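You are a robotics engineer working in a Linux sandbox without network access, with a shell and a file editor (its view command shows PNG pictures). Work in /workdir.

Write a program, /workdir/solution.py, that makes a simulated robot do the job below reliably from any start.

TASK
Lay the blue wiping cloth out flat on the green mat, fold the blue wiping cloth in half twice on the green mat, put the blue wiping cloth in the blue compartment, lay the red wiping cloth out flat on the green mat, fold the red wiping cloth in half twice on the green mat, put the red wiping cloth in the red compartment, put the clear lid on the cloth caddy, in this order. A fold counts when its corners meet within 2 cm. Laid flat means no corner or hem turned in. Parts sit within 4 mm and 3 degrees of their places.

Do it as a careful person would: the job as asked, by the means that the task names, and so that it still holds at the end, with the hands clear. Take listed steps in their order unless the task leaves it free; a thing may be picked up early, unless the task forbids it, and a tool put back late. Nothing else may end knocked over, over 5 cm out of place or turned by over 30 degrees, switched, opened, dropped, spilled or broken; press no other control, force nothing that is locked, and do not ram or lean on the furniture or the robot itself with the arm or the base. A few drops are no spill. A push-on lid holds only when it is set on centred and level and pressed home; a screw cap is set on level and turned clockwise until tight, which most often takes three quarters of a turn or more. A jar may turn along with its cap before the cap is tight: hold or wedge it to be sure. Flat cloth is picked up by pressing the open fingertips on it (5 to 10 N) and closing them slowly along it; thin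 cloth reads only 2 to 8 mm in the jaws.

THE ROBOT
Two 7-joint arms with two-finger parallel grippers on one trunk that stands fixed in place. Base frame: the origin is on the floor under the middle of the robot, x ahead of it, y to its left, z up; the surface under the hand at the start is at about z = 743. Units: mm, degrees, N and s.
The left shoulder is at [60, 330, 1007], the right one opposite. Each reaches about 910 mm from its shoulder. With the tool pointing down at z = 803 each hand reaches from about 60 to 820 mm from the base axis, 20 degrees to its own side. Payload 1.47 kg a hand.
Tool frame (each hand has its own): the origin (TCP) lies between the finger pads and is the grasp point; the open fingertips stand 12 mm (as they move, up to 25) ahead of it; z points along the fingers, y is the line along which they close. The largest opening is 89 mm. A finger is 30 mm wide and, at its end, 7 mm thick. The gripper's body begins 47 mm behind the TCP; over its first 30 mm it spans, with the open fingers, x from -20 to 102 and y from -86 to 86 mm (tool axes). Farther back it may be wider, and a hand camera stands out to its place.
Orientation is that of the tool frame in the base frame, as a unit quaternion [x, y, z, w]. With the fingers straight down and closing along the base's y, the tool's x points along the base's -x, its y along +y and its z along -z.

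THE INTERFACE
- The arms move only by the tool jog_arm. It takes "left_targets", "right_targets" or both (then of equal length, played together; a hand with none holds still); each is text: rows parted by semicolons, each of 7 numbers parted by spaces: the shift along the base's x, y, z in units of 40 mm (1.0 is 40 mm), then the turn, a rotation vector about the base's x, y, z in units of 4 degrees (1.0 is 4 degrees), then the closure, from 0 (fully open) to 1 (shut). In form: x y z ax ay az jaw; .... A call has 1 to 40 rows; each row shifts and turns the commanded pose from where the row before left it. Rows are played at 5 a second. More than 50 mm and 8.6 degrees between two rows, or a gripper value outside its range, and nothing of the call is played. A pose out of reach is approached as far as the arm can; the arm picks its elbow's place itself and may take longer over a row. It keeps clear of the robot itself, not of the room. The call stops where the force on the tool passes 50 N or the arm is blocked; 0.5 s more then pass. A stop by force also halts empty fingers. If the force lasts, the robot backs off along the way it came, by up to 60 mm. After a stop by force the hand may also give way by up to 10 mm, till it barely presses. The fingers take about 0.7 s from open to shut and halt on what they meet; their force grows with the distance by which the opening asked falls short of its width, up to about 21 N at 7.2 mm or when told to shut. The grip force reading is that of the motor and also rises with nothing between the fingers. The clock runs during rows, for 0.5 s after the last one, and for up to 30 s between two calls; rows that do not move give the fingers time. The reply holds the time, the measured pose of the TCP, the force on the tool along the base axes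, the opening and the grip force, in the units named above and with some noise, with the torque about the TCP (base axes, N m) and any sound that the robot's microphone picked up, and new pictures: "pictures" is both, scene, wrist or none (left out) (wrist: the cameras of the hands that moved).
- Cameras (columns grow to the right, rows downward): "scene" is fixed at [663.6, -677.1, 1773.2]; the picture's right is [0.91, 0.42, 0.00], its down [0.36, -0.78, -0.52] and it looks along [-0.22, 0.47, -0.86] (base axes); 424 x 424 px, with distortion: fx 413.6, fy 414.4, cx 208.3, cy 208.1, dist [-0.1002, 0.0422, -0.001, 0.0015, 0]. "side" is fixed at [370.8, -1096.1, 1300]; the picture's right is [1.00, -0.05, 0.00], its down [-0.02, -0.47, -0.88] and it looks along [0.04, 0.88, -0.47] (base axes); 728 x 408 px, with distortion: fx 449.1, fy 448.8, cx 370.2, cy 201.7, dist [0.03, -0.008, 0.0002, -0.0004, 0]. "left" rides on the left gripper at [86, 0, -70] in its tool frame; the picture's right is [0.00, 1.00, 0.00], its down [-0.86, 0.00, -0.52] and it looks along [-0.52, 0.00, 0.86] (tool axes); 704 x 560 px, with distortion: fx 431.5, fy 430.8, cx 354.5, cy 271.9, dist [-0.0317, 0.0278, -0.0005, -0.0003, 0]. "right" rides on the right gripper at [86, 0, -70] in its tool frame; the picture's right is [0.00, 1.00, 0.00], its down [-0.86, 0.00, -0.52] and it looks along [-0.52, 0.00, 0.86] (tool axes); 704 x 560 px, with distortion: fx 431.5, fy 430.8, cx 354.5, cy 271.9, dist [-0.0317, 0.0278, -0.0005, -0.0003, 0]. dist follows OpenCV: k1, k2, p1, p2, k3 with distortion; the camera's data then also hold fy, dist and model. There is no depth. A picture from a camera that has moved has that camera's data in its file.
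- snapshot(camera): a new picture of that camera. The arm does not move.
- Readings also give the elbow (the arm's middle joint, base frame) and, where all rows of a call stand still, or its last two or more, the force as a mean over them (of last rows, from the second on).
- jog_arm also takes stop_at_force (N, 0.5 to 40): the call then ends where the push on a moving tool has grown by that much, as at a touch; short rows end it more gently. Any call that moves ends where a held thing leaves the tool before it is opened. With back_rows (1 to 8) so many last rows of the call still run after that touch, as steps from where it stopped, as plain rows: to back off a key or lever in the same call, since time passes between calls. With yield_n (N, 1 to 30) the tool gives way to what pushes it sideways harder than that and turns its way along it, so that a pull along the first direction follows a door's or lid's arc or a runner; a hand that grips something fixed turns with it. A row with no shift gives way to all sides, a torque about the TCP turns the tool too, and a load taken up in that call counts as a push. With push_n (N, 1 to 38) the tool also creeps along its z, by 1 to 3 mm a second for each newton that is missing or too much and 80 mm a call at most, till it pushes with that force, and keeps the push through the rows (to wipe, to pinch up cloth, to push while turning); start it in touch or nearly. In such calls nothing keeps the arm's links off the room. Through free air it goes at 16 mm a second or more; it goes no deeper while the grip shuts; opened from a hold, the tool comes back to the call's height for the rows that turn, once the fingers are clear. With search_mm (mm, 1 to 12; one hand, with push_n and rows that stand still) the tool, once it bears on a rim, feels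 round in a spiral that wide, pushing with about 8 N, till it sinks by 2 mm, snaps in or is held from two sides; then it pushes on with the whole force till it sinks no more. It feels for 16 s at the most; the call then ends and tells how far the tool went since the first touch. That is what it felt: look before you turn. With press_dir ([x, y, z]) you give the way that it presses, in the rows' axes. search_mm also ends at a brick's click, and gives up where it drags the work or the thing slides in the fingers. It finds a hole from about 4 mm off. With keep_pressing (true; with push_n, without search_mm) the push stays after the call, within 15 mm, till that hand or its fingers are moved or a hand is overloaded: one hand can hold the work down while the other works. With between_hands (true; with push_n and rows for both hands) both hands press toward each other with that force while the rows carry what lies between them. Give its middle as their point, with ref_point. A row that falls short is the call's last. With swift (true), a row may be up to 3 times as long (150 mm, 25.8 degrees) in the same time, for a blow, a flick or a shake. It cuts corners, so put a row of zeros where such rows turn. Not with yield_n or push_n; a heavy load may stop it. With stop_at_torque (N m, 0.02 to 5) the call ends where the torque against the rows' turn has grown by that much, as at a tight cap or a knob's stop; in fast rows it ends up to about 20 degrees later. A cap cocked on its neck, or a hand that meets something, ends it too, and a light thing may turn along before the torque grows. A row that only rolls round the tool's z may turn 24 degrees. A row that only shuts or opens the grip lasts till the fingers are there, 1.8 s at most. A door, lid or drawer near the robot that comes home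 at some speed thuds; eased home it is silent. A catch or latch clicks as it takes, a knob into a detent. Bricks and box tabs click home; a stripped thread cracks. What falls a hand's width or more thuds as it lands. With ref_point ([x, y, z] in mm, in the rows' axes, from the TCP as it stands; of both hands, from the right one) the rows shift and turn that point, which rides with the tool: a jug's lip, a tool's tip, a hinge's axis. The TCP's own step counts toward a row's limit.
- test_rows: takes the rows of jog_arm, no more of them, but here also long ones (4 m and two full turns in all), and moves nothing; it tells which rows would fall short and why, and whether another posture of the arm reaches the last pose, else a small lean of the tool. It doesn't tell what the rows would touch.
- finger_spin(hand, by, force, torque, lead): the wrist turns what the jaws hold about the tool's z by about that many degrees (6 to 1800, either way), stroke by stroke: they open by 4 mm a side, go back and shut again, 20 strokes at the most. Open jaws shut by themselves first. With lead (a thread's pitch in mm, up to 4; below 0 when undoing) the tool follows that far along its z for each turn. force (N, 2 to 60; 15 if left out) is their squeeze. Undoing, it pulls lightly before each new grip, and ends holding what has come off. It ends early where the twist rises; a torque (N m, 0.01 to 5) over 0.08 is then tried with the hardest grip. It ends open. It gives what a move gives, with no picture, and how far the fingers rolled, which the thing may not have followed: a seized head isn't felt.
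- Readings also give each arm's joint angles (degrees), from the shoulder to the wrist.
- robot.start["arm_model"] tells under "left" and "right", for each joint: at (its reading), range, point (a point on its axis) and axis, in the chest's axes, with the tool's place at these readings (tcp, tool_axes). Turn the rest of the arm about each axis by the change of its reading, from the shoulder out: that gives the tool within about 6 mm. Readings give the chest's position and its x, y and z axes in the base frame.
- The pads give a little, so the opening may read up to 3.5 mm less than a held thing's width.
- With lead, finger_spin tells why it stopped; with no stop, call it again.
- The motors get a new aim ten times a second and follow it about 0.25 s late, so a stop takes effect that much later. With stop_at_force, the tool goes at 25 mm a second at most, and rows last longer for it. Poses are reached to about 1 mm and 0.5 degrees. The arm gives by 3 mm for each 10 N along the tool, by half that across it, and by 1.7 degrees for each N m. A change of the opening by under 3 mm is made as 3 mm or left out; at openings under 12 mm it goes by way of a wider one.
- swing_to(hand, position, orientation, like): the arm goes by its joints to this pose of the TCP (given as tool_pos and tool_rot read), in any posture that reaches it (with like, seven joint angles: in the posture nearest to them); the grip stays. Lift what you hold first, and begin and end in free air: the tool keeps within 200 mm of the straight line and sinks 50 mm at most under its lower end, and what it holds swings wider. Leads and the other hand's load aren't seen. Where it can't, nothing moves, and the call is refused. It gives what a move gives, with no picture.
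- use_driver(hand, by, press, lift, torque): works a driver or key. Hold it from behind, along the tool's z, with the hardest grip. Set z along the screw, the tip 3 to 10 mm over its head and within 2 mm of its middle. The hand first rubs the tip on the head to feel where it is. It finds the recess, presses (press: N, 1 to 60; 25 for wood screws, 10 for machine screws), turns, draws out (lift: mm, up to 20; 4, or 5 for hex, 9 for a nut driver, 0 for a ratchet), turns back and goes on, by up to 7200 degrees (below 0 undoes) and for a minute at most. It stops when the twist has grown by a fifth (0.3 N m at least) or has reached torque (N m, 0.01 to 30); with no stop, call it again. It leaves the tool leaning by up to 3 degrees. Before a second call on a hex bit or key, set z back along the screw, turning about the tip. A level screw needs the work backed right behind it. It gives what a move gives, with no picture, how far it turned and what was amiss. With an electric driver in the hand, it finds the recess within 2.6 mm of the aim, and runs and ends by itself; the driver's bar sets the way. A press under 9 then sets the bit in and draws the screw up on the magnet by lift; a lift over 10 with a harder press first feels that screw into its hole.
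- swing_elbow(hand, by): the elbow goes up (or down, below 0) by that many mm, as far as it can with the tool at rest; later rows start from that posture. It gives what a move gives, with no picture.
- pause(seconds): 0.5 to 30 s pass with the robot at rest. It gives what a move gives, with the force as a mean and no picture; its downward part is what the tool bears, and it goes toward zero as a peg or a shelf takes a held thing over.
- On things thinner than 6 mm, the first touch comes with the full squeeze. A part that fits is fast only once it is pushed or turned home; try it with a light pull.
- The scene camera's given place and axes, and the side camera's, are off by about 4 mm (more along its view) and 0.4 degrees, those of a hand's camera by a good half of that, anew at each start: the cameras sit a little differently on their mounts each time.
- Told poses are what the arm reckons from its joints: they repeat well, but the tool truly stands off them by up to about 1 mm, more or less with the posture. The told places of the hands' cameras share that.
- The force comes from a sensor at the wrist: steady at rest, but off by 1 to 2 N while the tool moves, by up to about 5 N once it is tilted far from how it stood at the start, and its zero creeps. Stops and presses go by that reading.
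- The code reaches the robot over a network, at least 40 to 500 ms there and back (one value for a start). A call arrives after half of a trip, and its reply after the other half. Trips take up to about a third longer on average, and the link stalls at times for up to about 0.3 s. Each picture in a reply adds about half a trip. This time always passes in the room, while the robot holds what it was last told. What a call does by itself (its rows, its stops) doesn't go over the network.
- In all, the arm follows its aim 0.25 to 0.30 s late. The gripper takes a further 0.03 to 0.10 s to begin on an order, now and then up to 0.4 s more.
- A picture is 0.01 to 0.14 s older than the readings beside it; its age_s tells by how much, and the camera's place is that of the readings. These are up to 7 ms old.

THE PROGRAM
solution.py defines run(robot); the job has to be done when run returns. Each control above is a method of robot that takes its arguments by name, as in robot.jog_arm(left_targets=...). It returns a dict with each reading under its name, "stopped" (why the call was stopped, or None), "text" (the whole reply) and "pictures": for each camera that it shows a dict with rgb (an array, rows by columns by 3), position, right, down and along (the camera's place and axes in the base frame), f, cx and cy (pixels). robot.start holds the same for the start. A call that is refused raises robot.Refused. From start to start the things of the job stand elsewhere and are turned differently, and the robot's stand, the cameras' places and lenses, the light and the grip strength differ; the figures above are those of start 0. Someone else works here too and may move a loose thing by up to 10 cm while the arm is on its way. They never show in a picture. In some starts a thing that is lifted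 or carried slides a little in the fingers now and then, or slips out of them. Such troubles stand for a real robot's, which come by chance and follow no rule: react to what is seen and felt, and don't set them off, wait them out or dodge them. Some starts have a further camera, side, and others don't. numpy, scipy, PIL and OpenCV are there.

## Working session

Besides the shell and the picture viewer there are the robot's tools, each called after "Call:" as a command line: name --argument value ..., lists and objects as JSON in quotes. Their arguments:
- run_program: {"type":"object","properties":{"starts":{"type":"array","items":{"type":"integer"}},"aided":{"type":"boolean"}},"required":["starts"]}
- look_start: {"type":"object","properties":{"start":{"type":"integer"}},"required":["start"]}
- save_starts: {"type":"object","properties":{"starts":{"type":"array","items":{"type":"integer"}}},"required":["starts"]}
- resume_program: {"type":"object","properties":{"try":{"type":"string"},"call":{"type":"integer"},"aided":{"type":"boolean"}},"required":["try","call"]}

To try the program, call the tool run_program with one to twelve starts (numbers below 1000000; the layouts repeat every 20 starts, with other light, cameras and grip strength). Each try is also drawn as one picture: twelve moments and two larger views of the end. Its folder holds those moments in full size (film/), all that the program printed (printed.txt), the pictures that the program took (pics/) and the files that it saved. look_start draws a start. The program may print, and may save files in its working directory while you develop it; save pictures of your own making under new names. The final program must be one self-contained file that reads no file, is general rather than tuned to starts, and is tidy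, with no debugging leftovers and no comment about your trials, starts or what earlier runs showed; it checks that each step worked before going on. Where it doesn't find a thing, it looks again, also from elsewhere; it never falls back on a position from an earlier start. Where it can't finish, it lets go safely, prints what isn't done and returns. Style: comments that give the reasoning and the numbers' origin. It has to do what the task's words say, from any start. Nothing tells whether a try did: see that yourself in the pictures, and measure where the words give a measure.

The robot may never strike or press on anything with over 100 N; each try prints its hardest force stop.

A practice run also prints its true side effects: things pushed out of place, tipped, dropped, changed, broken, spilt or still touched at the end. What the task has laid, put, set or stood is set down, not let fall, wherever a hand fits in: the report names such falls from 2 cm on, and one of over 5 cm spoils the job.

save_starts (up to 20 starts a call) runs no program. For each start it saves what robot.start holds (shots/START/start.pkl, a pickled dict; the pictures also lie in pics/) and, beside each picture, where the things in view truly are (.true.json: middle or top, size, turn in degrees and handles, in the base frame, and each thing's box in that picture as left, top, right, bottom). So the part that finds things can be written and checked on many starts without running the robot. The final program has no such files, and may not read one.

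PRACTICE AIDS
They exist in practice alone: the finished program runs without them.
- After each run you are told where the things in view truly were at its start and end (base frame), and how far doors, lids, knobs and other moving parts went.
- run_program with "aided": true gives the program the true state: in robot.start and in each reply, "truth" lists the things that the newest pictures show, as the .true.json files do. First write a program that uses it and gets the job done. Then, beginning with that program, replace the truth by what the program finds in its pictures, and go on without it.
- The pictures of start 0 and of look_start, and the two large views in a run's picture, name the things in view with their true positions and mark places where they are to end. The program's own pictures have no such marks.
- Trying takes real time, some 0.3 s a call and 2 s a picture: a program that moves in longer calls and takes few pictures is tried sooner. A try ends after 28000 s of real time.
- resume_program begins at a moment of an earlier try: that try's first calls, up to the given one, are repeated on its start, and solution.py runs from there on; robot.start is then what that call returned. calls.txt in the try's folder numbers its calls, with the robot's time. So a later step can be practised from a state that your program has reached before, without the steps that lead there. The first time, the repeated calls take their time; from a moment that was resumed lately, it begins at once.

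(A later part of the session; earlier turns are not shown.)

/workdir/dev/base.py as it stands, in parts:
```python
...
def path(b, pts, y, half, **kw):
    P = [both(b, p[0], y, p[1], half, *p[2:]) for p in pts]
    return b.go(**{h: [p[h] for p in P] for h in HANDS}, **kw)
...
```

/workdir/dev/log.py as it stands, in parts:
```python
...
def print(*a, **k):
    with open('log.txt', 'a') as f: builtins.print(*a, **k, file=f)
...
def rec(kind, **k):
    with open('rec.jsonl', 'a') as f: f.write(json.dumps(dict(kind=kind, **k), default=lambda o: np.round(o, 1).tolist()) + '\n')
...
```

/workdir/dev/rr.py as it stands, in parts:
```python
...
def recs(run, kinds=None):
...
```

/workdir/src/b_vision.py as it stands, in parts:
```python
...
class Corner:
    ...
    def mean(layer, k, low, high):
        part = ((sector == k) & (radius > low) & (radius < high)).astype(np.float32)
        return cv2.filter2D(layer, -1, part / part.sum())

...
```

```bash
cd /workdir; cat > dev/sk.py <<'E'
import sys,numpy as np
sys.path.insert(0,'dev'); from rr import *
def order(k):
    k=np.array(k,float); c=k.mean(0); a=np.degrees(np.arctan2(k[:,1]-c[1],k[:,0]-c[0]))
    return [int(np.argmin(abs((a-t+180)%360-180))) for t in (135,45,-45,-135)]  # NL FL FR NR
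def skew(k,o):
    k=np.array(k,float)[o][:,:2]; return (np.linalg.norm(k[0]-k[2])-np.linalg.norm(k[1]-k[3]))/2**.5
def sides(k,o):
    k=np.array(k,float)[o][:,:2]; return np.linalg.norm(np.roll(k,-1,0)-k,axis=1).round().astype(int).tolist()
for r in recs(sys.argv[1],['f1']):
    k0=np.array(r['before']['k']); o=order(k0); kh=np.array(r['hang']['k'])[o]; k1=np.array(r['after']['k'])[o]
    f=lambda k:[(k[1]-k[0]).round().astype(int).tolist(),(k[2]-k[3]).round().astype(int).tolist()]
    print(r['s'],'skew %.0f'%skew(k0,o),sides(k0,o),'z',(k0[o][:,2]-743).round().astype(int).tolist(),'hang',f(kh),'after',f(k1),'z',(k1[:,2]-743).round().astype(int).tolist())
print()
for r in recs(sys.argv[1],['hem']):
    if (r['before']['open'] or 0)<0.8 or r['after']['open']<0.9: continue
    k0=np.array(r['before']['k']); o0=order(k0); k1=np.array(r['after']['k']); o=order(k1)
    print(r['s'],r['v'],'way',r['way'],'skew %.0f hang->after %.0f'%(skew(k0,o0),skew(k1,o)),sides(k1,o),'z',(k1[o][:,2]-743).round().astype(int).tolist(), 'dy hang %.0f after %.0f'%tuple(((q[1]+q[2]-q[0]-q[3])[1]/2 for q in (np.array(r['hang']['k'])[o],k1[o]))))
E
python3 dev/sk.py 053
```

```text
1 skew -9 [266, 272, 269, 272] z [1, 1, 1, 1] hang [[3, 8, -4], [0, 9, -4]] after [[2, 6, -2], [8, 4, -1]] z [3, 1, 1, 2]
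1 skew -5 [271, 276, 264, 275] z [1, 1, 1, 1] hang [[4, 4, -6], [9, 6, -3]] after [[10, 6, -2], [10, 5, -1]] z [3, 1, 1, 2]
1 skew -6 [267, 268, 269, 270] z [1, 1, 2, 1] hang [[3, 2, -8], [7, 1, -5]] after [[1, 6, -2], [2, -1, -3]] z [3, 1, 1, 4]
12 skew 8 [265, 273, 269, 268] z [1, 1, 1, 5] hang [[9, -6, -6], [16, -8, -6]] after [[-5, -6, 0], [0, -11, -9]] z [5, 5, 1, 10]
16 skew -2 [265, 272, 267, 275] z [1, 2, 1, 1] hang [[20, 0, -6], [1, 0, -7]] after [[-3, 0, -3], [-2, 0, -2]] z [4, 1, 1, 3]
18 skew -3 [270, 274, 267, 264] z [2, 1, 1, 1] hang [[7, 4, -6], [5, 2, -6]] after [[0, 7, -2], [2, -2, -3]] z [4, 2, 1, 4]
19 skew -11 [265, 267, 268, 270] z [9, 1, 1, 1] hang [[7, 6, -10], [-1, 6, -7]] after [[7, 12, -11], [-2, 7, 0]] z [12, 1, 1, 1]
19 skew 10 [270, 274, 258, 266] z [1, 4, 1, 1] hang [[13, -2, -6], [2, -12, -16]] after [[7, 0, -4], [-10, -12, -3]] z [5, 1, 1, 4]
25 skew 1 [269, 269, 267, 277] z [1, 3, 1, 1] hang [[19, -5, -6], [2, -3, -9]] after [[4, -2, -1], [1, -2, -1]] z [2, 1, 1, 2]
25 skew 9 [266, 264, 265, 272] z [1, 1, 1, 4] hang [[12, -13, -3], [30, -9, -6]] after [[9, -11, 0], [15, -6, -5]] z [1, 1, 2, 7]
30 skew 3 [269, 276, 267, 270] z [4, 1, 1, 1] hang [[20, -2, -6], [-3, -15, -12]] after [[3, -1, -4], [-9, -18, 0]] z [5, 1, 2, 2]
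30 skew -10 [268, 260, 261, 273] z [3, 1, 10, 3] hang [[7, -2, -6], [21, 15, 5]] after [[-3, -4, -9], [15, 15, -7]] z [13, 4, 1, 8]
7 skew 7 [266, 274, 260, 265] z [6, 2, 1, 10] hang [[24, 1, -10], [12, -9, -11]] after [[-3, 1, -6], [-8, -9, -10]] z [7, 1, 1, 11]
9 skew 13 [266, 271, 258, 259] z [7, 1, 1, 1] hang [[4, -8, -6], [7, -14, -15]] after [[-3, -4, -6], [-3, -15, -2]] z [10, 4, 1, 3]

1 back=12 hstep=30 way 1 skew -22 hang->after -12 [267, 270, 266, 266] z [1, 1, 1, 2] dy hang 16 after 9
1 back=6 hstep=44 way 1 skew -12 hang->after -12 [265, 271, 267, 267] z [1, 1, 1, 2] dy hang 16 after 9
1 back=0 hstep=44 way 1 skew -12 hang->after -12 [261, 271, 268, 268] z [1, 1, 1, 2] dy hang 13 after 6
1 back=0 hstep=44 way -1 skew -12 hang->after -10 [269, 273, 270, 269] z [1, 1, 1, 1] dy hang 4 after -2
1 back=0 hstep=30 way 1 skew -10 hang->after -9 [266, 272, 269, 272] z [1, 1, 1, 1] dy hang 10 after 4
1 back=12 hstep=44 way 1 skew -8 hang->after -12 [270, 271, 267, 273] z [1, 1, 1, 1] dy hang 12 after 8
1 back=12 hstep=30 way -1 skew -12 hang->after -9 [271, 274, 269, 273] z [1, 1, 1, 1] dy hang 5 after 6
1 back=0 hstep=30 way -1 skew -9 hang->after -8 [271, 275, 269, 273] z [1, 1, 1, 1] dy hang 7 after 5
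1 back=12 hstep=44 way -1 skew -8 hang->after -8 [270, 274, 269, 274] z [1, 1, 1, 1] dy hang 3 after 8
1 back=6 hstep=30 way -1 skew -8 hang->after -7 [271, 275, 267, 274] z [1, 1, 1, 1] dy hang 0 after 8
1 back=6 hstep=44 way -1 skew -7 hang->after -5 [271, 276, 264, 275] z [1, 1, 1, 1] dy hang 0 after 12
1 back=6 hstep=44 way 1 skew 9 hang->after -6 [267, 268, 269, 270] z [1, 1, 2, 1] dy hang 3 after 2
1 back=12 hstep=44 way -1 skew 31 hang->after 47 [204, 239, 269, 268] z [6, 1, 1, 1] dy hang -14 after 4
1 back=6 hstep=44 way -1 skew 47 hang->after -11 [269, 257, 262, 273] z [1, 4, 7, 1] dy hang 11 after -6
1 back=0 hstep=30 way -1 skew -11 hang->after -11 [273, 258, 265, 265] z [1, 4, 9, 1] dy hang 8 after -4
12 back=12 hstep=44 way -1 skew 64 hang->after 62 [221, 224, 269, 266] z [3, 1, 1, 1] dy hang -8 after -20
12 back=0 hstep=44 way -1 skew 62 hang->after 61 [227, 223, 264, 274] z [4, 1, 1, 4] dy hang -10 after -39
12 back=0 hstep=44 way -1 skew 61 hang->after 64 [224, 225, 267, 262] z [3, 1, 1, 1] dy hang -11 after -54
12 back=12 hstep=30 way -1 skew 64 hang->after 5 [256, 272, 271, 268] z [1, 1, 2, 5] dy hang -18 after -16
12 back=6 hstep=44 way 1 skew 5 hang->after 8 [265, 273, 269, 268] z [1, 1, 1, 5] dy hang -4 after -6
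16 back=6 hstep=44 way 1 skew 34 hang->after -2 [265, 272, 267, 275] z [1, 2, 1, 1] dy hang 3 after -0
18 back=0 hstep=30 way -1 skew -2 hang->after -3 [270, 274, 267, 264] z [2, 1, 1, 1] dy hang 18 after 5
19 back=6 hstep=44 way 1 skew 2 hang->after -11 [265, 267, 268, 270] z [9, 1, 1, 1] dy hang 10 after 16
19 back=0 hstep=44 way 1 skew 20 hang->after 8 [270, 272, 259, 266] z [1, 3, 1, 1] dy hang -2 after -4
19 back=0 hstep=30 way 1 skew 8 hang->after 8 [272, 272, 247, 267] z [1, 3, 1, 1] dy hang -4 after 2
19 back=6 hstep=30 way -1 skew 8 hang->after 16 [271, 275, 256, 261] z [1, 3, 1, 1] dy hang -32 after -16
19 back=6 hstep=30 way 1 skew 16 hang->after 10 [270, 274, 258, 266] z [1, 4, 1, 1] dy hang -9 after -9
25 back=0 hstep=44 way -1 skew 5 hang->after 9 [266, 264, 265, 272] z [1, 1, 1, 4] dy hang -10 after -11
30 back=6 hstep=30 way 1 skew 52 hang->after 3 [269, 276, 267, 270] z [4, 1, 1, 1] dy hang -10 after -6
30 back=0 hstep=30 way -1 skew 3 hang->after 2 [254, 261, 275, 260] z [2, 10, 4, 2] dy hang -1 after 6
30 back=12 hstep=30 way -1 skew 2 hang->after -10 [268, 260, 261, 273] z [3, 1, 10, 3] dy hang 5 after -3
30 back=12 hstep=44 way -1 skew -10 hang->after -10 [268, 259, 260, 274] z [2, 1, 10, 3] dy hang 4 after 2
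30 back=6 hstep=30 way -1 skew -10 hang->after -10 [271, 260, 262, 275] z [3, 1, 10, 3] dy hang 5 after -3
30 back=12 hstep=30 way -1 skew -10 hang->after -9 [271, 260, 258, 275] z [3, 1, 10, 3] dy hang 2 after 6
30 back=12 hstep=30 way -1 skew -9 hang->after -8 [271, 260, 258, 272] z [3, 1, 10, 3] dy hang 1 after 3
30 back=12 hstep=30 way -1 skew -8 hang->after -9 [271, 261, 258, 274] z [4, 1, 10, 3] dy hang 2 after 6
30 back=12 hstep=44 way -1 skew -9 hang->after -11 [265, 260, 258, 273] z [1, 1, 10, 3] dy hang 6 after 4
30 back=6 hstep=30 way -1 skew -11 hang->after -10 [270, 261, 257, 273] z [3, 1, 10, 2] dy hang 10 after 3
30 back=6 hstep=44 way -1 skew -10 hang->after -13 [268, 260, 261, 275] z [2, 1, 10, 3] dy hang 8 after 6
30 back=12 hstep=30 way -1 skew -13 hang->after -15 [265, 260, 261, 275] z [1, 1, 10, 3] dy hang 5 after 8
30 back=12 hstep=30 way -1 skew -15 hang->after -10 [269, 260, 250, 274] z [3, 1, 10, 2] dy hang 6 after 9
30 back=6 hstep=44 way -1 skew -10 hang->after -12 [268, 261, 256, 275] z [1, 1, 10, 2] dy hang 5 after 8
30 back=0 hstep=30 way -1 skew -12 hang->after -10 [271, 261, 259, 276] z [2, 1, 10, 3] dy hang 6 after 12
30 back=12 hstep=44 way -1 skew -10 hang->after -7 [272, 260, 249, 276] z [3, 1, 10, 2] dy hang 4 after 8
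7 back=12 hstep=44 way 1 skew 14 hang->after -14 [266, 274, 212, 267] z [6, 1, 2, 6] dy hang 3 after 52
7 back=12 hstep=30 way -1 skew -14 hang->after 14 [262, 274, 241, 261] z [5, 1, 1, 3] dy hang -22 after -29
7 back=0 hstep=44 way 1 skew 14 hang->after 7 [266, 274, 260, 265] z [6, 2, 1, 10] dy hang -6 after -8
9 back=0 hstep=44 way -1 skew -71 hang->after 13 [266, 271, 258, 259] z [7, 1, 1, 1] dy hang -10 after -15
9 back=0 hstep=30 way -1 skew -19 hang->after -18 [259, 263, 257, 266] z [1, 1, 10, 3] dy hang 26 after 12
9 back=6 hstep=44 way -1 skew -18 hang->after -31 [243, 263, 257, 255] z [1, 1, 10, 3] dy hang 30 after 16
```

```bash
cd /workdir; cat > dev/sk2.py <<'E'
import sys,re,glob,numpy as np
for f in sorted(glob.glob('/workdir/runs/%s_*/log.txt'%sys.argv[1])):
    diag=None
    for l in open(f):
        k=re.findall(r'(?<![\d(,-])(-?\d+),(-?\d+),(-?\d+)(?= )',l)
        if l.startswith('span'): span=int(l.split()[1])
        if len(k)<4: continue
        k=np.array(k[-4:],float)
        tips=re.findall(r'([lr])\((-?\d+),(-?\d+),(-?\d+)\)w([\d.]+)',l)
        if 'hang' in l and len(tips)==2:
            ids=[int(np.argmin(np.linalg.norm(k-np.array(t[1:4],float),axis=1))) for t in tips]
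            if abs(ids[0]-ids[1])==2 and np.linalg.norm(k[ids[0]]-k[ids[1]])>300: diag=(ids[0]%2,span,int(np.linalg.norm(k[ids[0]]-k[ids[1]])))
        if '>> fold_first' in l and diag:
            d=[np.linalg.norm(k[0,:2]-k[2,:2]),np.linalg.norm(k[1,:2]-k[3,:2])]
            print(f.split('/')[-2],'span',diag[1:],'stretched %.0f other %.0f'%(d[diag[0]],d[1-diag[0]]),'z',k[:,2].astype(int).tolist()); diag=None
E
python3 dev/sk2.py 053; python3 dev/sk2.py 028;  python3 dev/sk2.py 027; python3 dev/sk2.py 026; grep -h -B1 -A3 scoop runs/053_*/log.txt | cut -c1-150 | head -60
```

```text
053_start1 span (351, 401) stretched 388 other 375 z [1, 1, 1, 1]
053_start1 span (333, 375) stretched 384 other 375 z [1, 1, 2, 1]
053_start12 span (309, 310) stretched 385 other 375 z [1, 5, 1, 1]
053_start16 span (314, 353) stretched 383 other 380 z [1, 1, 1, 2]
053_start19 span (335, 379) stretched 386 other 371 z [1, 9, 1, 1]
053_start19 span (313, 342) stretched 371 other 385 z [1, 4, 1, 1]
053_start25 span (258, 318) stretched 382 other 383 z [1, 1, 1, 3]
053_start25 span (321, 380) stretched 383 other 371 z [1, 4, 1, 1]
053_start30 span (311, 334) stretched 380 other 385 z [4, 1, 1, 1]
053_start30 span (300, 326) stretched 368 other 383 z [1, 10, 3, 3]
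053_start7 span (292, 336) stretched 372 other 381 z [6, 10, 1, 2]
053_start9 span (317, 364) stretched 381 other 364 z [7, 1, 1, 1]
028_start0 span (323, 355) stretched 380 other 387 z [1, 1, 1, 1]
028_start0 span (358, 376) stretched 388 other 379 z [3, 1, 1, 8]
028_start10 span (317, 380) stretched 381 other 380 z [2, 3, 1, 1]
028_start13 span (333, 353) stretched 364 other 372 z [11, 8, 2, 1]
028_start17 span (307, 368) stretched 383 other 381 z [5, 1, 1, 1]
028_start17 span (334, 328) stretched 383 other 380 z [1, 2, 1, 1]
028_start2 span (303, 354) stretched 369 other 388 z [3, 1, 1, 1]
028_start5 span (264, 322) stretched 374 other 384 z [1, 1, 1, 1]
028_start8 span (338, 402) stretched 390 other 376 z [1, 3, 2, 1]
027_start0 span (315, 355) stretched 374 other 356 z [1, 5, 1, 14]
027_start0 span (270, 308) stretched 378 other 375 z [3, 1, 1, 8]
027_start10 span (309, 361) stretched 377 other 368 z [1, 1, 1, 1]
027_start12 span (318, 344) stretched 377 other 377 z [7, 7, 1, 8]
027_start13 span (298, 327) stretched 377 other 368 z [3, 1, 3, 1]
027_start13 span (323, 369) stretched 372 other 380 z [1, 15, 1, 1]
027_start14 span (319, 360) stretched 388 other 372 z [1, 13, 2, 2]
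027_start14 span (314, 362) stretched 378 other 375 z [2, 1, 1, 3]
027_start16 span (275, 300) stretched 335 other 362 z [1, 1, 1, 1]
027_start3 span (304, 317) stretched 384 other 356 z [1, 1, 1, 1]
027_start5 span (277, 313) stretched 383 other 380 z [1, 1, 1, 1]
027_start5 span (315, 371) stretched 367 other 383 z [3, 1, 4, 1]
027_start7 span (294, 337) stretched 374 other 384 z [1, 1, 1, 1]
027_start7 span (345, 382) stretched 386 other 362 z [1, 1, 1, 1]
026_start0 span (331, 318) stretched 371 other 378 z [1, 1, 13, 14]
026_start10 span (317, 341) stretched 383 other 388 z [4, 1, 1, 3]
026_start11 span (312, 357) stretched 383 other 388 z [1, 1, 2, 1]
026_start13 span (280, 305) stretched 377 other 380 z [1, 1, 2, 1]
026_start16 span (323, 362) stretched 380 other 376 z [1, 1, 1, 1]
026_start5 span (232, 303) stretched 381 other 384 z [1, 1, 1, 2]
026_start7 span (318, 359) stretched 381 other 384 z [3, 1, 1, 1]
179s >> neaten 390,169,3 413,157,1 398,171,1 390,174,1 0.26
     scoop 10.9
192s    hang r(454,301,144)w10.9 404,312,28 417,293,13 448,298,-2 440,295,-2 0.11
196s    laid r(454,50,8)w10.9 396,163,10 388,164,11 487,242,1 480,245,7 0.32
200s pic 13 right 397,147,10 389,157,12 486,236,1 481,237,8 0.34
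--
196s >> neaten 391,72,4 388,59,7 398,55,1 395,71,2 0.26
     scoop 3.2
208s    hang r(453,197,142)w3.2 427,219,11 434,214,21 393,191,18 414,196,7 0.09
212s    laid r(453,-51,9)w3.2 411,77,6 420,68,10 387,57,1 403,73,1 0.24
216s pic 13 right 411,78,6 420,69,9 387,57,1 404,74,2 0.28
--
218s >> carry_in 411,78,6 420,69,9 387,57,1 404,74,2 0.28
     scoop 3.2
239s pic 15 right 346,-235,13 367,-243,11 326,-247,2 339,-236,3 0.26
R stow 42 [[-18, -7, -5], [-6, 4, -4], [22, -3, 4], [2, 5, 6]] [-48, 70] [6, 0]
239s >> take_back 346,-235,13 367,-243,11 326,-247,2 339,-236,3 0.26
--
586s >> neaten 402,81,6 414,87,2 414,83,1 421,54,3 0.26
     scoop 6.4
598s    hang r(452,202,146)w4.3 383,215,27 395,208,15 392,190,15 410,192,29 0.08
602s    laid r(454,-48,13)w4.1 378,59,12 390,66,8 384,64,7 395,37,2 0.23
606s pic 32 right 378,59,11 389,66,8 384,64,7 395,37,2 0.26
--
609s >> carry_in 378,59,11 389,66,8 384,64,7 395,37,2 0.26
     scoop 6.9
629s pic 34 right 316,-246,14 322,-241,9 317,-243,8 335,-256,3 0.26
R stow 24 [[12, -10, -6], [-6, 4, 0], [0, 6, 0], [-6, 0, 6]] [-70, 62] [-6, 2]
632s pic 35 left 592,370,19 645,312,-2 617,254,14 711,404,-2 0.28
--
171s >> neaten 388,19,4 402,11,1 396,29,1 396,32,2 0.27
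     scoop 8.9
183s    hang r(401,161,152)w3.1 338,185,49 379,158,23 357,162,15 359,168,15 0.08
187s    laid r(401,-99,9)w3.1 327,-3,1 371,11,1 348,26,1 349,30,2 0.25
192s pic 12 right 327,-2,1 371,11,1 348,26,1 349,30,2 0.28
```

```bash
cd /workdir; cat > dev/f2a.py <<'E'
import sys,numpy as np
sys.path.insert(0,'dev'); from rr import *
def ids(k):
    "B1 B2 T2 T1 from the strip: right top, right bottom, left bottom, left top"
    k=np.array(k,float); o=np.argsort(k[:,1]); R,L=o[:2],o[2:]
    return R,L
for d in sorted(glob.glob('/workdir/runs/%s_*'%sys.argv[1])):
    try: R=[json.loads(l) for l in open(d+'/rec.jsonl')]
    except FileNotFoundError: continue
    for r in R:
        if r['kind']=='f1':
            k=np.array(r['before']['k']); near=set(np.argsort(k[:,0])[:2]); right=set(np.argsort(k[:,1])[:2])
            f=lambda n,rt:[i for i in range(4) if (i in near)==n and (i in right)==rt][0]
            order=[f(True,True),f(False,True),f(False,False),f(True,False)]
        if r['kind'] in('f2','neat','shear','stow'):
            print(d.split('start')[1],r['kind'],r.get('v',''))
            for tag in ('before','hang','laid','after'):
                if tag in r and r[tag]['k']:
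                    k=np.array(r[tag]['k'])[order]
                    if r['kind']=='f2' and tag=='before': print('    strip  R %s L %s'%((k[1]-k[0]).round().astype(int).tolist(),(k[2]-k[3]).round().astype(int).tolist())); continue
                    print('    %-6s'%tag,(k-k.mean(0)).round().astype(int).tolist(),{h[0]:np.round(np.array(v)-[0,0,743,0],1).tolist() for h,v in r[tag]['tips'].items()} if tag=='hang' else '')
E
python3 dev/f2a.py 053; grep -h -A2 -B1 "ridge" runs/053_*/log.txt | grep -E "pinch|ridge" | cut -c1-90
```

```text
1 f2 tail=30 lean=30
    strip  R [2, -1, -3] L [1, 6, -2]
    hang   [[-12, -23, 7], [8, -24, -11], [10, 19, -7], [-4, 27, 11]] {'l': [504.0, 213.0, 162.7, 5.2], 'r': [401.8, 220.8, 146.0, 2.8]}
    laid   [[-15, -15, -4], [-7, -12, 4], [21, 24, -4], [0, 4, 4]] 
    after  [[-15, -16, -4], [-6, -12, 5], [20, 25, -5], [1, 4, 4]] 
12 f2 tail=30 lean=15
    strip  R [0, -11, -9] L [-5, -6, 0]
    hang   [[-8, -20, 12], [4, -18, -12], [7, 16, -9], [-3, 22, 9]] {'l': [499.4, 313.8, 163.2, 3.6], 'r': [401.6, 321.1, 146.5, 2.4]}
    laid   [[-5, -24, 0], [-4, -36, -1], [15, 40, 2], [-6, 20, -1]] 
    after  [[-5, -24, 0], [-4, -35, -1], [15, 41, 2], [-7, 19, -1]] 
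16 f2 tail=30 lean=15
    strip  R [-2, 0, -2] L [-3, 0, -3]
    hang   [[5, -12, 3], [-3, -7, -4], [-3, 6, -4], [1, 14, 6]] {'l': [497.1, 270.8, 151.0, 3.9], 'r': [402.0, 273.1, 146.4, 5.2]}
    laid   [[16, -10, 0], [0, 4, 0], [-8, 5, 0], [-7, 1, 2]] 
    after  [[15, -11, 0], [0, 3, 0], [-8, 6, 0], [-8, 1, 2]] 
16 neat rtail=60 deep=35
    before [[15, -11, 0], [0, 3, 0], [-8, 6, 0], [-8, 1, 2]] 
    hang   [[-10, -6, 4], [21, -2, -11], [13, -4, -11], [-23, 12, 19]] {'r': [454.4, 301.1, 144.1, 10.9]}
    laid   [[-50, -40, 4], [49, 38, -6], [42, 42, 0], [-42, -40, 3]] 
    after  [[-49, -37, 4], [48, 42, -7], [43, 43, 0], [-41, -47, 2]] 
18 f2 tail=60 lean=15
    strip  R [2, -2, -3] L [0, 7, -2]
    hang   [[-4, -12, 2], [2, -11, -6], [4, 11, -6], [-2, 13, 10]] {'l': [406.8, 199.8, 145.8, 4.8], 'r': [502.6, 200.2, 150.7, 4.0]}
    laid   [[5, -9, -2], [2, 7, -2], [-2, 7, 0], [-4, -6, 4]] 
    after  [[5, -9, -2], [2, 7, -2], [-2, 8, 0], [-5, -5, 4]] 
18 neat rtail=60 deep=35
    before [[5, -9, -2], [2, 7, -2], [-2, 8, 0], [-5, -5, 4]] 
    hang   [[-24, -14, 4], [-3, -9, -7], [10, 14, -3], [17, 9, 7]] {'r': [453.8, 197.8, 142.3, 3.2]}
    laid   [[-18, -12, -4], [-2, 4, -4], [6, 8, 2], [15, -1, 6]] 
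    after  [[-18, -12, -4], [-2, 4, -2], [6, 8, 2], [14, 0, 4]] 
18 stow 
    before [[5, -9, -2], [2, 7, -2], [-2, 8, 0], [-5, -5, 4]] 
    hang   [[-24, -14, 4], [-3, -9, -7], [10, 14, -3], [17, 9, 7]] {'r': [453.8, 197.8, 142.3, 3.2]}
    laid   [[-18, -12, -4], [-2, 4, -4], [6, 8, 2], [15, -1, 6]] 
    after  [[-18, -7, -5], [-6, 4, -4], [2, 5, 6], [22, -3, 4]] 
19 f2 tail=30 lean=30
    strip  R [-2, 7, 0] L [7, 12, -11]
    hang   [[-22, -12, 10], [2, -32, -12], [41, 20, -15], [-20, 24, 18]] {'l': [400.3, 177.0, 143.9, 2.4], 'r': [499.7, 163.5, 162.5, 3.6]}
    laid   [[-32, -18, 1], [10, -3, -5], [36, 29, -1], [-14, -7, 5]] 
    after  [[-33, -18, 0], [11, -3, -5], [36, 29, 0], [-15, -7, 5]] 
19 f2 tail=30 lean=30
    strip  R [-10, -12, -3] L [7, 0, -4]
    hang   [[8, -7, 12], [0, -9, -6], [2, 5, -8], [-8, 12, 2]] {'l': [401.3, 174.0, 145.2, 4.1], 'r': [500.7, 170.6, 151.2, 3.6]}
    laid   [[9, -22, 0], [1, 7, -2], [1, 11, -1], [-11, 5, 2]] 
    after  [[8, -22, 0], [1, 7, -2], [1, 11, -1], [-11, 5, 3]] 
19 neat rtail=60 deep=35
    before [[8, -22, 0], [1, 7, -2], [1, 11, -1], [-11, 5, 3]] 
    hang   [[15, -9, 8], [-3, -11, -6], [0, 7, -6], [-12, 14, 6]] {'r': [452.5, 202.6, 146.0, 4.3]}
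    laid   [[8, -20, -5], [-3, 8, 0], [3, 10, 1], [-9, 2, 5]] 
    after  [[8, -20, -5], [-2, 8, 0], [2, 10, 1], [-8, 2, 4]] 
19 stow 
    before [[8, -22, 0], [1, 7, -2], [1, 11, -1], [-11, 5, 3]] 
    hang   [[15, -9, 8], [-3, -11, -6], [0, 7, -6], [-12, 14, 6]] {'r': [452.5, 202.6, 146.0, 4.3]}
    laid   [[8, -20, -5], [-3, 8, 0], [3, 10, 1], [-9, 2, 5]] 
    after  [[12, -10, -6], [-6, 4, 0], [0, 6, 0], [-6, 0, 6]] 
25 f2 tail=30 lean=30
    strip  R [1, -2, -1] L [4, -2, -1]
    hang   [[6, -6, 4], [0, -1, -6], [0, 0, -6], [-6, 8, 8]] {'l': [394.8, 122.4, 145.8, 4.3], 'r': [492.5, 117.2, 156.0, 5.3]}
    laid   [[7, -12, -1], [0, 6, -1], [0, 9, 0], [-8, -4, 2]] 
    after  [[6, -12, -1], [0, 6, -1], [0, 9, 0], [-8, -4, 2]] 
25 neat rtail=60 deep=30
    before [[6, -12, -1], [0, 6, -1], [0, 9, 0], [-8, -4, 2]] 
    hang   [[21, -10, -2], [-1, -6, -10], [1, 0, -10], [-20, 17, 24]] {'r': [401.9, 161.3, 152.6, 3.1]}
    laid   [[22, -5, 0], [-1, 10, 0], [0, 14, 1], [-22, -19, 0]] 
    after  [[22, -5, 0], [-1, 10, 0], [0, 14, 1], [-22, -18, 0]] 
7 f2 tail=30 lean=30
    strip  R [-7, -12, -11] L [-7, 3, -3]
    hang   [[12, -16, 9], [3, -6, -19], [8, 4, -16], [-23, 18, 25]] {'l': [431.7, 210.1, 163.2, 3.6], 'r': [345.9, 221.2, 146.7, 3.6]}
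    laid   [[22, -27, -1], [3, 21, -1], [6, 22, 0], [-30, -16, 1]] 
    after  [[21, -28, 0], [3, 20, 0], [6, 22, 0], [-31, -14, 0]] 
     pinch l [503, 39] y180 w5.2 F [(6.0, 2.1)]
     ridge 0 5.2 0.4
     ridge 7 5.2 2.8
     ridge 14 5.2 2.8
     pinch l [498, 136] y179 w4.8 F [(12.6, 1.2)]
     ridge 0 3.6 2.4
     ridge 7 3.6 2.4
     ridge 14 3.6 2.4
     pinch l [499, 86] y179 w3.9 F [(6.8, 1.6)]
     ridge 0 3.9 5.2
     pinch r [502, -5] y-179 w4.0 F [(6.9, 1.3)]
     ridge 0 4.0 4.8
     pinch r [500, -6] y-177 w4.1 F [(8.6, 2.4)]
     ridge 0 3.6 0.0
     ridge 7 3.6 0.0
     ridge 14 3.6 2.4
     pinch r [500, -5] y-180 w4.1 F [(7.1, 2.6)]
     ridge 0 4.1 4.1
     pinch r [492, -51] y-181 w5.3 F [(9.6, 1.2)]
     ridge 0 5.3 3.1
     ridge 7 5.3 4.8
     pinch r [492, -48] y-181 w2.4 F [(8.8, 1.2)]
     ridge 0 2.4 0.0
     ridge 7 2.4 0.0
     ridge 14 2.4 0.0
     pinch r [414, -50] y-187 w8.4 F [(6.9, 2.4)]
     ridge 0 8.4 0.0
     ridge 7 8.4 0.0
     ridge 14 8.4 0.0
     pinch l [495, 40] y181 w2.6 F [(6.8, 2.0)]
     ridge 0 2.6 0.0
     ridge 7 2.6 0.0
     ridge 14 2.6 0.0
     pinch l [432, 40] y176 w3.6 F [(7.7, 1.9)]
     ridge 0 3.6 2.3
     ridge 7 3.6 3.3
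     ridge 14 3.6 4.0
     pinch r [504, -4] y-182 w2.9 F [(9.1, 1.2)]
     ridge 0 2.9 0.0
     ridge 7 2.9 0.0
     ridge 14 2.9 0.8
```

```bash
cd /workdir; for r in 029 030 031 032 033 038 039 041 042 043 044 045 046 047 048 049 050 051 052; do d=$(ls -d runs/${r}_* 2>/dev/null | head -1); [ -z "$d" ] && continue; echo "== $d $(grep -h VARIANT $d/log.txt | cut -c1-150)"; grep -hE "pinch|ridge|hang|SPREAD" $d/log.txt | head -6 | cut -c1-170; done
```

```text
== runs/029_start17 
     pinch l [501, 209] y181 w4.8 r [404, 207] y1 w2.4 F [(6.4, 5.2), (5.9, 6.6)]
160s pinched l(501,188,21)w4.8 r(404,187,22)w2.4 377,-38,7 375,-42,1 394,227,1 392,190,10 0.47
176s end SPREAD 89 [[24, 85, -12], [-2, -1, -5]] 375,-28,6 373,-29,1 412,25,7 388,-60,19 0.27
== runs/030_start17 
     pinch l [504, 88] y181 w4.8 F [(7.7, -1.8)]
163s pinched l(503,88,16)w4.8 411,-37,6 407,-39,1 407,210,1 407,209,3 0.42
172s hang l(503,87,149)w4.8 r(411,87,150)w5.1 400,59,72 391,60,66 394,65,64 391,71,72 0.1
175s    hang l(503,263,145)w4.8 r(411,263,146)w5.1 405,244,65 397,246,59 400,252,58 394,254,70 0.1
188s end SPREAD 22 [[0, 2, -2], [0, -14, -2]] 405,105,1 405,119,3 388,118,7 388,116,9 0.25
== runs/031_start17 VARIANT two=0, w=85, pa=-10
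     pinch l [504, 88] y181 w4.8 F [(7.5, -9.5)]
165s hang l(503,241,118)w4.8 469,222,1 465,205,1 430,232,1 423,243,6 0.12
165s    hang l(503,241,118)w4.8 469,222,1 465,205,1 430,232,1 424,241,6 0.12
175s end SPREAD 69 [[21, -3, -4], [-1, 10, -10]] 480,103,11 479,113,1 436,123,1 415,126,5 0.2
== runs/032_start17 VARIANT two=1, w=60, up=0, pa=-12, pb=-28, zb=10
     pinch l [504, 88] y181 w9.5 F [(7.7, -2.0)]
176s hang l(503,256,130)w3.7 r(412,257,131)w9.9 405,240,14 385,242,8 419,266,13 413,273,24 0.11
176s    hang l(503,256,130)w3.7 r(412,257,131)w9.9 405,239,14 385,239,8 419,265,13 413,272,23 0.11
189s end SPREAD 28 [[-15, -7, -2], [3, -19, -1]] 401,131,1 398,150,2 423,147,6 408,140,4 0.26
== runs/033_start17 VARIANT two=1, w=50, up=0, pa0=-20, pa=-20, pb=-20, zb=8, ina=24
     pinch l [498, 88] y181 w5.4 F [(7.8, 4.6)]
172s hang l(498,262,135)w5.1 r(412,262,136)w4.1 400,255,10 392,264,1 396,270,1 395,274,14 0.08
172s    hang l(498,262,135)w5.1 r(412,262,136)w4.1 401,249,10 393,259,1 396,270,1 394,274,14 0.08
185s end SPREAD 26 [[4, -4, -1], [-1, -18, -4]] 384,136,1 390,158,1 386,162,2 385,154,5 0.27
== runs/038_start17 VARIANT w=50
     pinch l [504, 88] y181 w3.7 F [(7.5, -0.2)]
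169s hang l(502,256,135)w3.7 r(409,257,133)w4.1 418,253,8 405,256,1 409,259,1 404,278,13 0.09
187s end SPREAD 23 [[7, -3, -2], [6, -13, -4]] 395,162,1 401,182,1 394,185,3 389,175,5 0.27
== runs/039_start17 VARIANT w=38, up=12, zb=24, lean=15, tail=60
     pinch l [504, 88] y181 w5.1 F [(7.7, 1.3)]
169s hang l(503,292,143)w4.8 r(408,294,139)w4.1 416,296,16 407,303,7 411,307,6 411,318,18 0.1
181s end SPREAD 18 [[2, -5, -1], [8, -10, -4]] 402,163,1 396,174,1 394,179,2 394,173,5 0.26
== runs/041_start15 VARIANT a=1
     pinch l [390, 206] y88 w2.4 r [380, -26] y-272 w2.4 F [(6.7, 1.5), (3.7, 1.6)]
114s hang l(476,203,308)w2.4 r(476,-28,310)w2.4 470,-48,298 460,-26,80 479,217,72 470,223,295 0.09
114s hang l(476,203,308)w2.4 r(476,-28,310)w2.4 470,-48,298 458,-25,81 477,217,72 470,223,295 0.09
124s    hang l(204,204,266)w2.4 r(204,-28,268)w2.4 197,-46,256 204,-29,35 220,221,30 198,223,253 0.14
136s other face SPREAD 348 [[-221, -4, -7], [-220, -7, -16]] 546,-43,20 326,-50,4 318,220,9 539,224,16 0.88
== runs/042_start15 VARIANT step=34
     pinch l [389, 206] y87 w2.4 r [379, -25] y-273 w2.4 F [(7.4, 1.6), (3.6, 1.6)]
113s    hang l(791,203,252)w2.4 r(792,-28,254)w2.4 793,-45,236 778,-29,34 785,213,19 790,223,237 0.1
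125s end SPREAD 381 [[-265, 64, 0], [251, -54, -5]] 317,-44,3 568,-98,-2 629,160,1 364,224,1 0.97
== runs/043_start15 VARIANT step=46, run=4
     pinch l [389, 206] y87 w2.7 r [379, -25] y-273 w2.4 F [(7.9, 1.6), (3.3, 1.6)]
112s    hang l(756,204,252)w2.7 r(757,-27,254)w2.4 756,-45,237 735,-29,32 737,213,17 753,223,237 0.11
124s end SPREAD 383 [[0, 266, 0], [3, 273, -1]] 355,-49,2 626,-45,1 626,221,1 358,224,1 0.97
== runs/044_start17 VARIANT lean=45, land=14, stow=1
     pinch l [504, 88] y181 w4.8 F [(7.8, 1.2)]
     ridge 0 4.8 5.1
169s    hang l(503,293,144)w4.4 r(409,294,140)w5.1 399,291,24 392,300,19 398,304,18 399,319,30 0.09
187s end SPREAD 20 [[-4, -1, -2], [-5, -12, -5]] 394,156,1 397,174,1 401,175,3 399,168,6 0.27
211s stowed SPREAD 14 [[-1, 5, -2], [0, -9, -2]] 333,-136,2 333,-127,4 340,-125,6 341,-130,8 0.26
== runs/045_start17 VARIANT lean=30, land=12
     pinch l [504, 88] y181 w3.7 F [(7.9, 1.2)]
     ridge 0 4.1 5.1
169s    hang l(503,293,144)w3.7 r(408,294,139)w4.8 410,289,19 402,298,13 407,302,13 406,314,24 0.09
188s end SPREAD 16 [[-3, -1, -1], [8, -8, -5]] 405,161,1 397,175,1 400,176,2 397,169,6 0.26
== runs/046_start17 VARIANT lean=45, land=14, w=30, zb=21, up=9
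     pinch l [504, 88] y181 w4.8 F [(7.4, 1.9)]
     ridge 0 4.8 4.8
169s    hang l(503,297,147)w4.8 r(408,299,143)w4.8 397,298,27 392,305,21 398,313,20 399,323,32 0.09
187s end SPREAD 17 [[-2, -1, -2], [3, -9, -5]] 398,160,1 395,176,1 397,177,3 395,169,6 0.26
== runs/047_start17 VARIANT lean=30, land=12, w=38, up=28, zb=12, short=25
     pinch l [504, 88] y181 w5.1 F [(7.6, 1.4)]
     ridge 0 4.8 4.8
169s    hang l(503,264,137)w4.8 r(408,282,108)w4.4 411,271,11 402,281,6 405,286,5 412,299,14 0.1
188s end SPREAD 35 [[0, 4, -2], [-1, 4, 0]] 410,143,1 409,147,1 410,178,1 410,174,3 0.26
== runs/048_start17 VARIANT lean=30, land=12, w=38, up=28, zb=12, short=25, regrip=1
     pinch l [504, 88] y181 w4.1 F [(7.6, 1.3)]
     ridge 0 4.1 5.1
172s    hang l(503,281,107)w3.7 r(408,282,108)w5.1 410,262,15 408,272,6 408,282,5 406,290,20 0.09
190s end SPREAD 24 [[3, -2, -2], [-5, -12, -5]] 402,156,1 412,177,1 409,179,3 407,168,6 0.27
== runs/049_start17 VARIANT lean=30, land=12, w=38, up=16, zb=12, short=10
     pinch l [504, 88] y181 w4.8 F [(7.8, 1.4)]
     ridge 0 4.8 4.4
169s    hang l(503,272,140)w4.8 r(409,285,122)w4.4 414,271,14 404,281,9 410,283,7 414,301,18 0.09
189s end SPREAD 18 [[2, 7, -2], [-9, 10, 0]] 414,161,1 405,171,1 409,178,3 407,171,5 0.26
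== runs/050_start17 VARIANT up=28, zb=12, short=25
     pinch l [504, 88] y181 w4.8 F [(7.7, 1.4)]
     ridge 0 4.8 5.4
170s    hang l(503,283,151)w4.8 r(409,302,124)w5.1 410,292,27 402,302,23 406,306,21 414,319,31 0.1
191s end SPREAD 26 [[0, 7, -2], [-11, 17, 0]] 424,162,1 413,179,1 407,182,2 407,175,4 0.26
== runs/051_start17 VARIANT up=20, zb=12, short=15
     pinch l [504, 88] y181 w4.8 F [(7.8, 1.3)]
     ridge 0 4.8 5.1
168s    hang l(503,285,150)w4.8 r(408,299,130)w5.1 401,289,31 393,297,25 398,299,23 403,313,32 0.09
187s end SPREAD 19 [[1, -2, -1], [-2, -15, -4]] 401,154,1 404,171,1 403,173,2 403,169,5 0.26
== runs/052_start17 VARIANT tail=120, short=-45, steps=[(1, 0.), (1, 30.), (0, 30.)]
     pinch l [504, 88] y181 w4.8 F [(7.7, 1.4)]
     ridge 0 4.4 4.8
169s    hang l(505,314,149)w4.4 r(408,317,146)w4.8 412,313,21 406,319,15 410,325,15 408,336,25 0.08
189s end SPREAD 18 [[-2, -5, -1], [5, -12, -4]] 407,120,1 403,133,1 405,138,2 402,132,5 0.26
203s    hang r(455,295,140)w4.8 408,292,13 406,300,10 407,306,10 410,319,18 0.07
211s (1, 0.0) SPREAD 13 [[-2, -2, -2], [1, -10, -5]] 392,150,1 390,161,1 392,163,3 391,160,6 0.25
```

```bash
cd /workdir; cat > dev/role.py <<'E'
import sys,re,glob,numpy as np
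for run in sys.argv[1:]:
  for f in sorted(glob.glob('/workdir/runs/%s_*/log.txt'%run)):
    hist=[]
    for l in open(f):
        k=re.findall(r'(?<![\d(,-])(-?\d+),(-?\d+),(-?\d+)(?= )',l)
        if len(k)<4: continue
        k=np.array(k[-4:],float)
        tips=re.findall(r'([lr])\((-?\d+),(-?\d+),(-?\d+)\)w([\d.]+)',l)
        if 'hang' in l:
            for t in tips:
                d=np.linalg.norm(k-np.array(t[1:4],float),axis=1); i=int(d.argmin())
                e=(i,t[0],t[4],int(d[i]),len(tips))
                prev=[h for h in hist[-2:] if h[:2]==e[:2]]
                if not prev or len(hist)>4: hist.append(e)
        if '>> fold_first' in l:
            if len(hist)<=7:
                s=np.linalg.norm(k[:,:2]-np.roll(k,-1,0)[:,:2],axis=1); 
                c=k.mean(0)
                print(f.split('/')[-2][:3],f.split('/')[-2][9:].ljust(2),' | '.join('%s%s z%d d%d %s'%('NF'[int(k[i,0]>c[0])],'RL'[int(k[i,1]>c[1])],k[i,2],(548-s[i]-s[i-1]),','.join('%d%s%s@%d'%(n,h[1],h[2],h[3]) for n,h in enumerate(hist) if h[0]==i)) for i in range(4)))
            break
E
python3 dev/role.py 053 028 027 026
```

```text
053 16 NL z1 d7 2l2.3@24 | NR z1 d5 1r2.3@38 | FR z1 d8 4r3.1@24 | FL z2 d10 0l2.3@27,3l2.9@25
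053 18 FL z1 d3 2l2.4@25 | NL z2 d13 1r2.8@29,4l2.8@29 | NR z1 d16 5r2.4@24 | FR z1 d6 0l3.2@29,3r2.8@25
053 19 NR z1 d10 1r2.8@27 | NL z9 d12 2l2.8@22 | FL z1 d15 0l2.4@21,3l2.8@27 | FR z1 d13 4r2.8@25
053 25 NL z1 d2 2l2.9@24 | NR z1 d3 1r2.9@56 | FR z1 d11 4r2.9@27 | FL z3 d10 0l2.9@49,3l2.9@29
053 30 NL z4 d8 2l2.9@25 | NR z1 d10 1r2.9@34 | FR z1 d4 4r2.9@26 | FL z1 d2 0l2.6@28,3l2.6@24
028 0  NL z1 d7 2l2.8@24 | NR z1 d0 1r2.8@48 | FR z1 d3 4r2.3@24,6r2.8@23 | FL z1 d11 0l2.8@32,3l2.3@21,5l3.2@21
028 10 NL z2 d9 2l2.8@22 | NR z3 d12 1r2.8@42 | FR z1 d11 4r2.8@27 | FL z1 d8 0l2.8@27,3l2.8@24
028 14 NR z6 d8 1r2.9@22 | NL z1 d12 2l2.9@25 | FL z1 d4 0l2.0@53,3l2.9@24 | FR z1 d0 4r2.9@25
028 17 NR z5 d10 2l2.7@24,4r2.7@43 | FR z1 d9 1r2.4@58 | FL z1 d5  | NL z1 d6 0l2.7@25,3l2.7@27
028 2  NR z3 d7 2l2.7@25,6r2.7@31 | FR z1 d20 1r2.7@56 | FL z1 d17 4r9.2@64 | NL z1 d4 0l2.3@28,3l2.7@25,5l2.7@23
028 5  NL z1 d7 2l2.9@25 | NR z1 d15 1r2.9@12 | FR z1 d15 4r2.9@23 | FL z1 d7 0l3.2@53,3l2.9@24
027 0  NL z1 d44 2l2.1@21,5l2.8@29 | NR z5 d12 1r3.2@39,6r2.8@36 | FR z1 d17 4r2.3@28 | FL z14 d49 0l2.8@22,3l2.8@17
027 10 NL z1 d9 2l2.4@20 | NR z1 d28 1r2.4@63 | FR z1 d33 4r2.8@31 | FL z1 d13 0l2.8@23,3l2.8@16
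027 12 NL z7 d15 2l1.9@19,5l2.4@23 | NR z7 d16 1r2.4@36,6r2.4@39 | FR z1 d13 4r2.9@29 | FL z8 d12 0l2.9@15,3l1.7@22
027 13 NR z3 d16 1r2.4@30 | NL z1 d19 2l2.4@23 | FL z3 d24 0l2.7@28,3l2.7@6 | FR z1 d21 4r2.4@23
027 14 NL z1 d9 1r2.9@22,4r4.1@40 | NR z13 d13 2l4.1@3 | FR z2 d10 0l2.3@30,6r2.9@18 | FL z2 d6 3l3.2@23,5l2.9@21
027 5  FL z1 d11 2l2.9@22 | NL z1 d6 1r2.5@23 | NR z1 d5  | FR z1 d10 0l2.9@70,3r2.9@24
027 7  NL z1 d16 2l2.6@22 | NR z1 d7 1r2.6@42 | FR z1 d7 4r2.6@25 | FL z1 d16 0l2.6@27,3l2.6@22
026 1  NL z1 d16 2l2.8@21 | NR z1 d17 3r2.8@24 | FR z1 d16 1r2.8@31 | FL z4 d15 0l2.8@34
026 12 FR z5 d12 1r2.4@18 | NR z1 d15 2l2.4@24,4r2.4@24 | NL z4 d15 0l4.1@42,3l2.4@22 | FL z1 d12 
026 14 NL z1 d7 1r2.9@22 | FL z1 d5 2l2.3@23 | FR z1 d3 0l2.0@64,3r2.3@23 | NR z1 d5 
026 16 NL z1 d9 2l2.9@26 | NR z1 d13 1r2.9@37 | FR z1 d16 4r2.9@14 | FL z1 d13 0l2.9@28,3l2.9@24
026 3  FR z1 d16 1r4.8@59 | NR z1 d7 3r2.7@26 | NL z1 d1 2l2.7@17 | FL z4 d10 0l2.7@30
026 5  NL z1 d11 2r2.5@21,3l2.5@25 | NR z1 d3 1r4.0@26,4r3.2@17 | FR z1 d1  | FL z2 d9 0l3.2@66
026 7  NL z3 d6 2l2.6@25 | NR z1 d5 1r2.6@53 | FR z1 d7 4r2.3@24 | FL z1 d8 0l2.3@30,3l2.6@25
```

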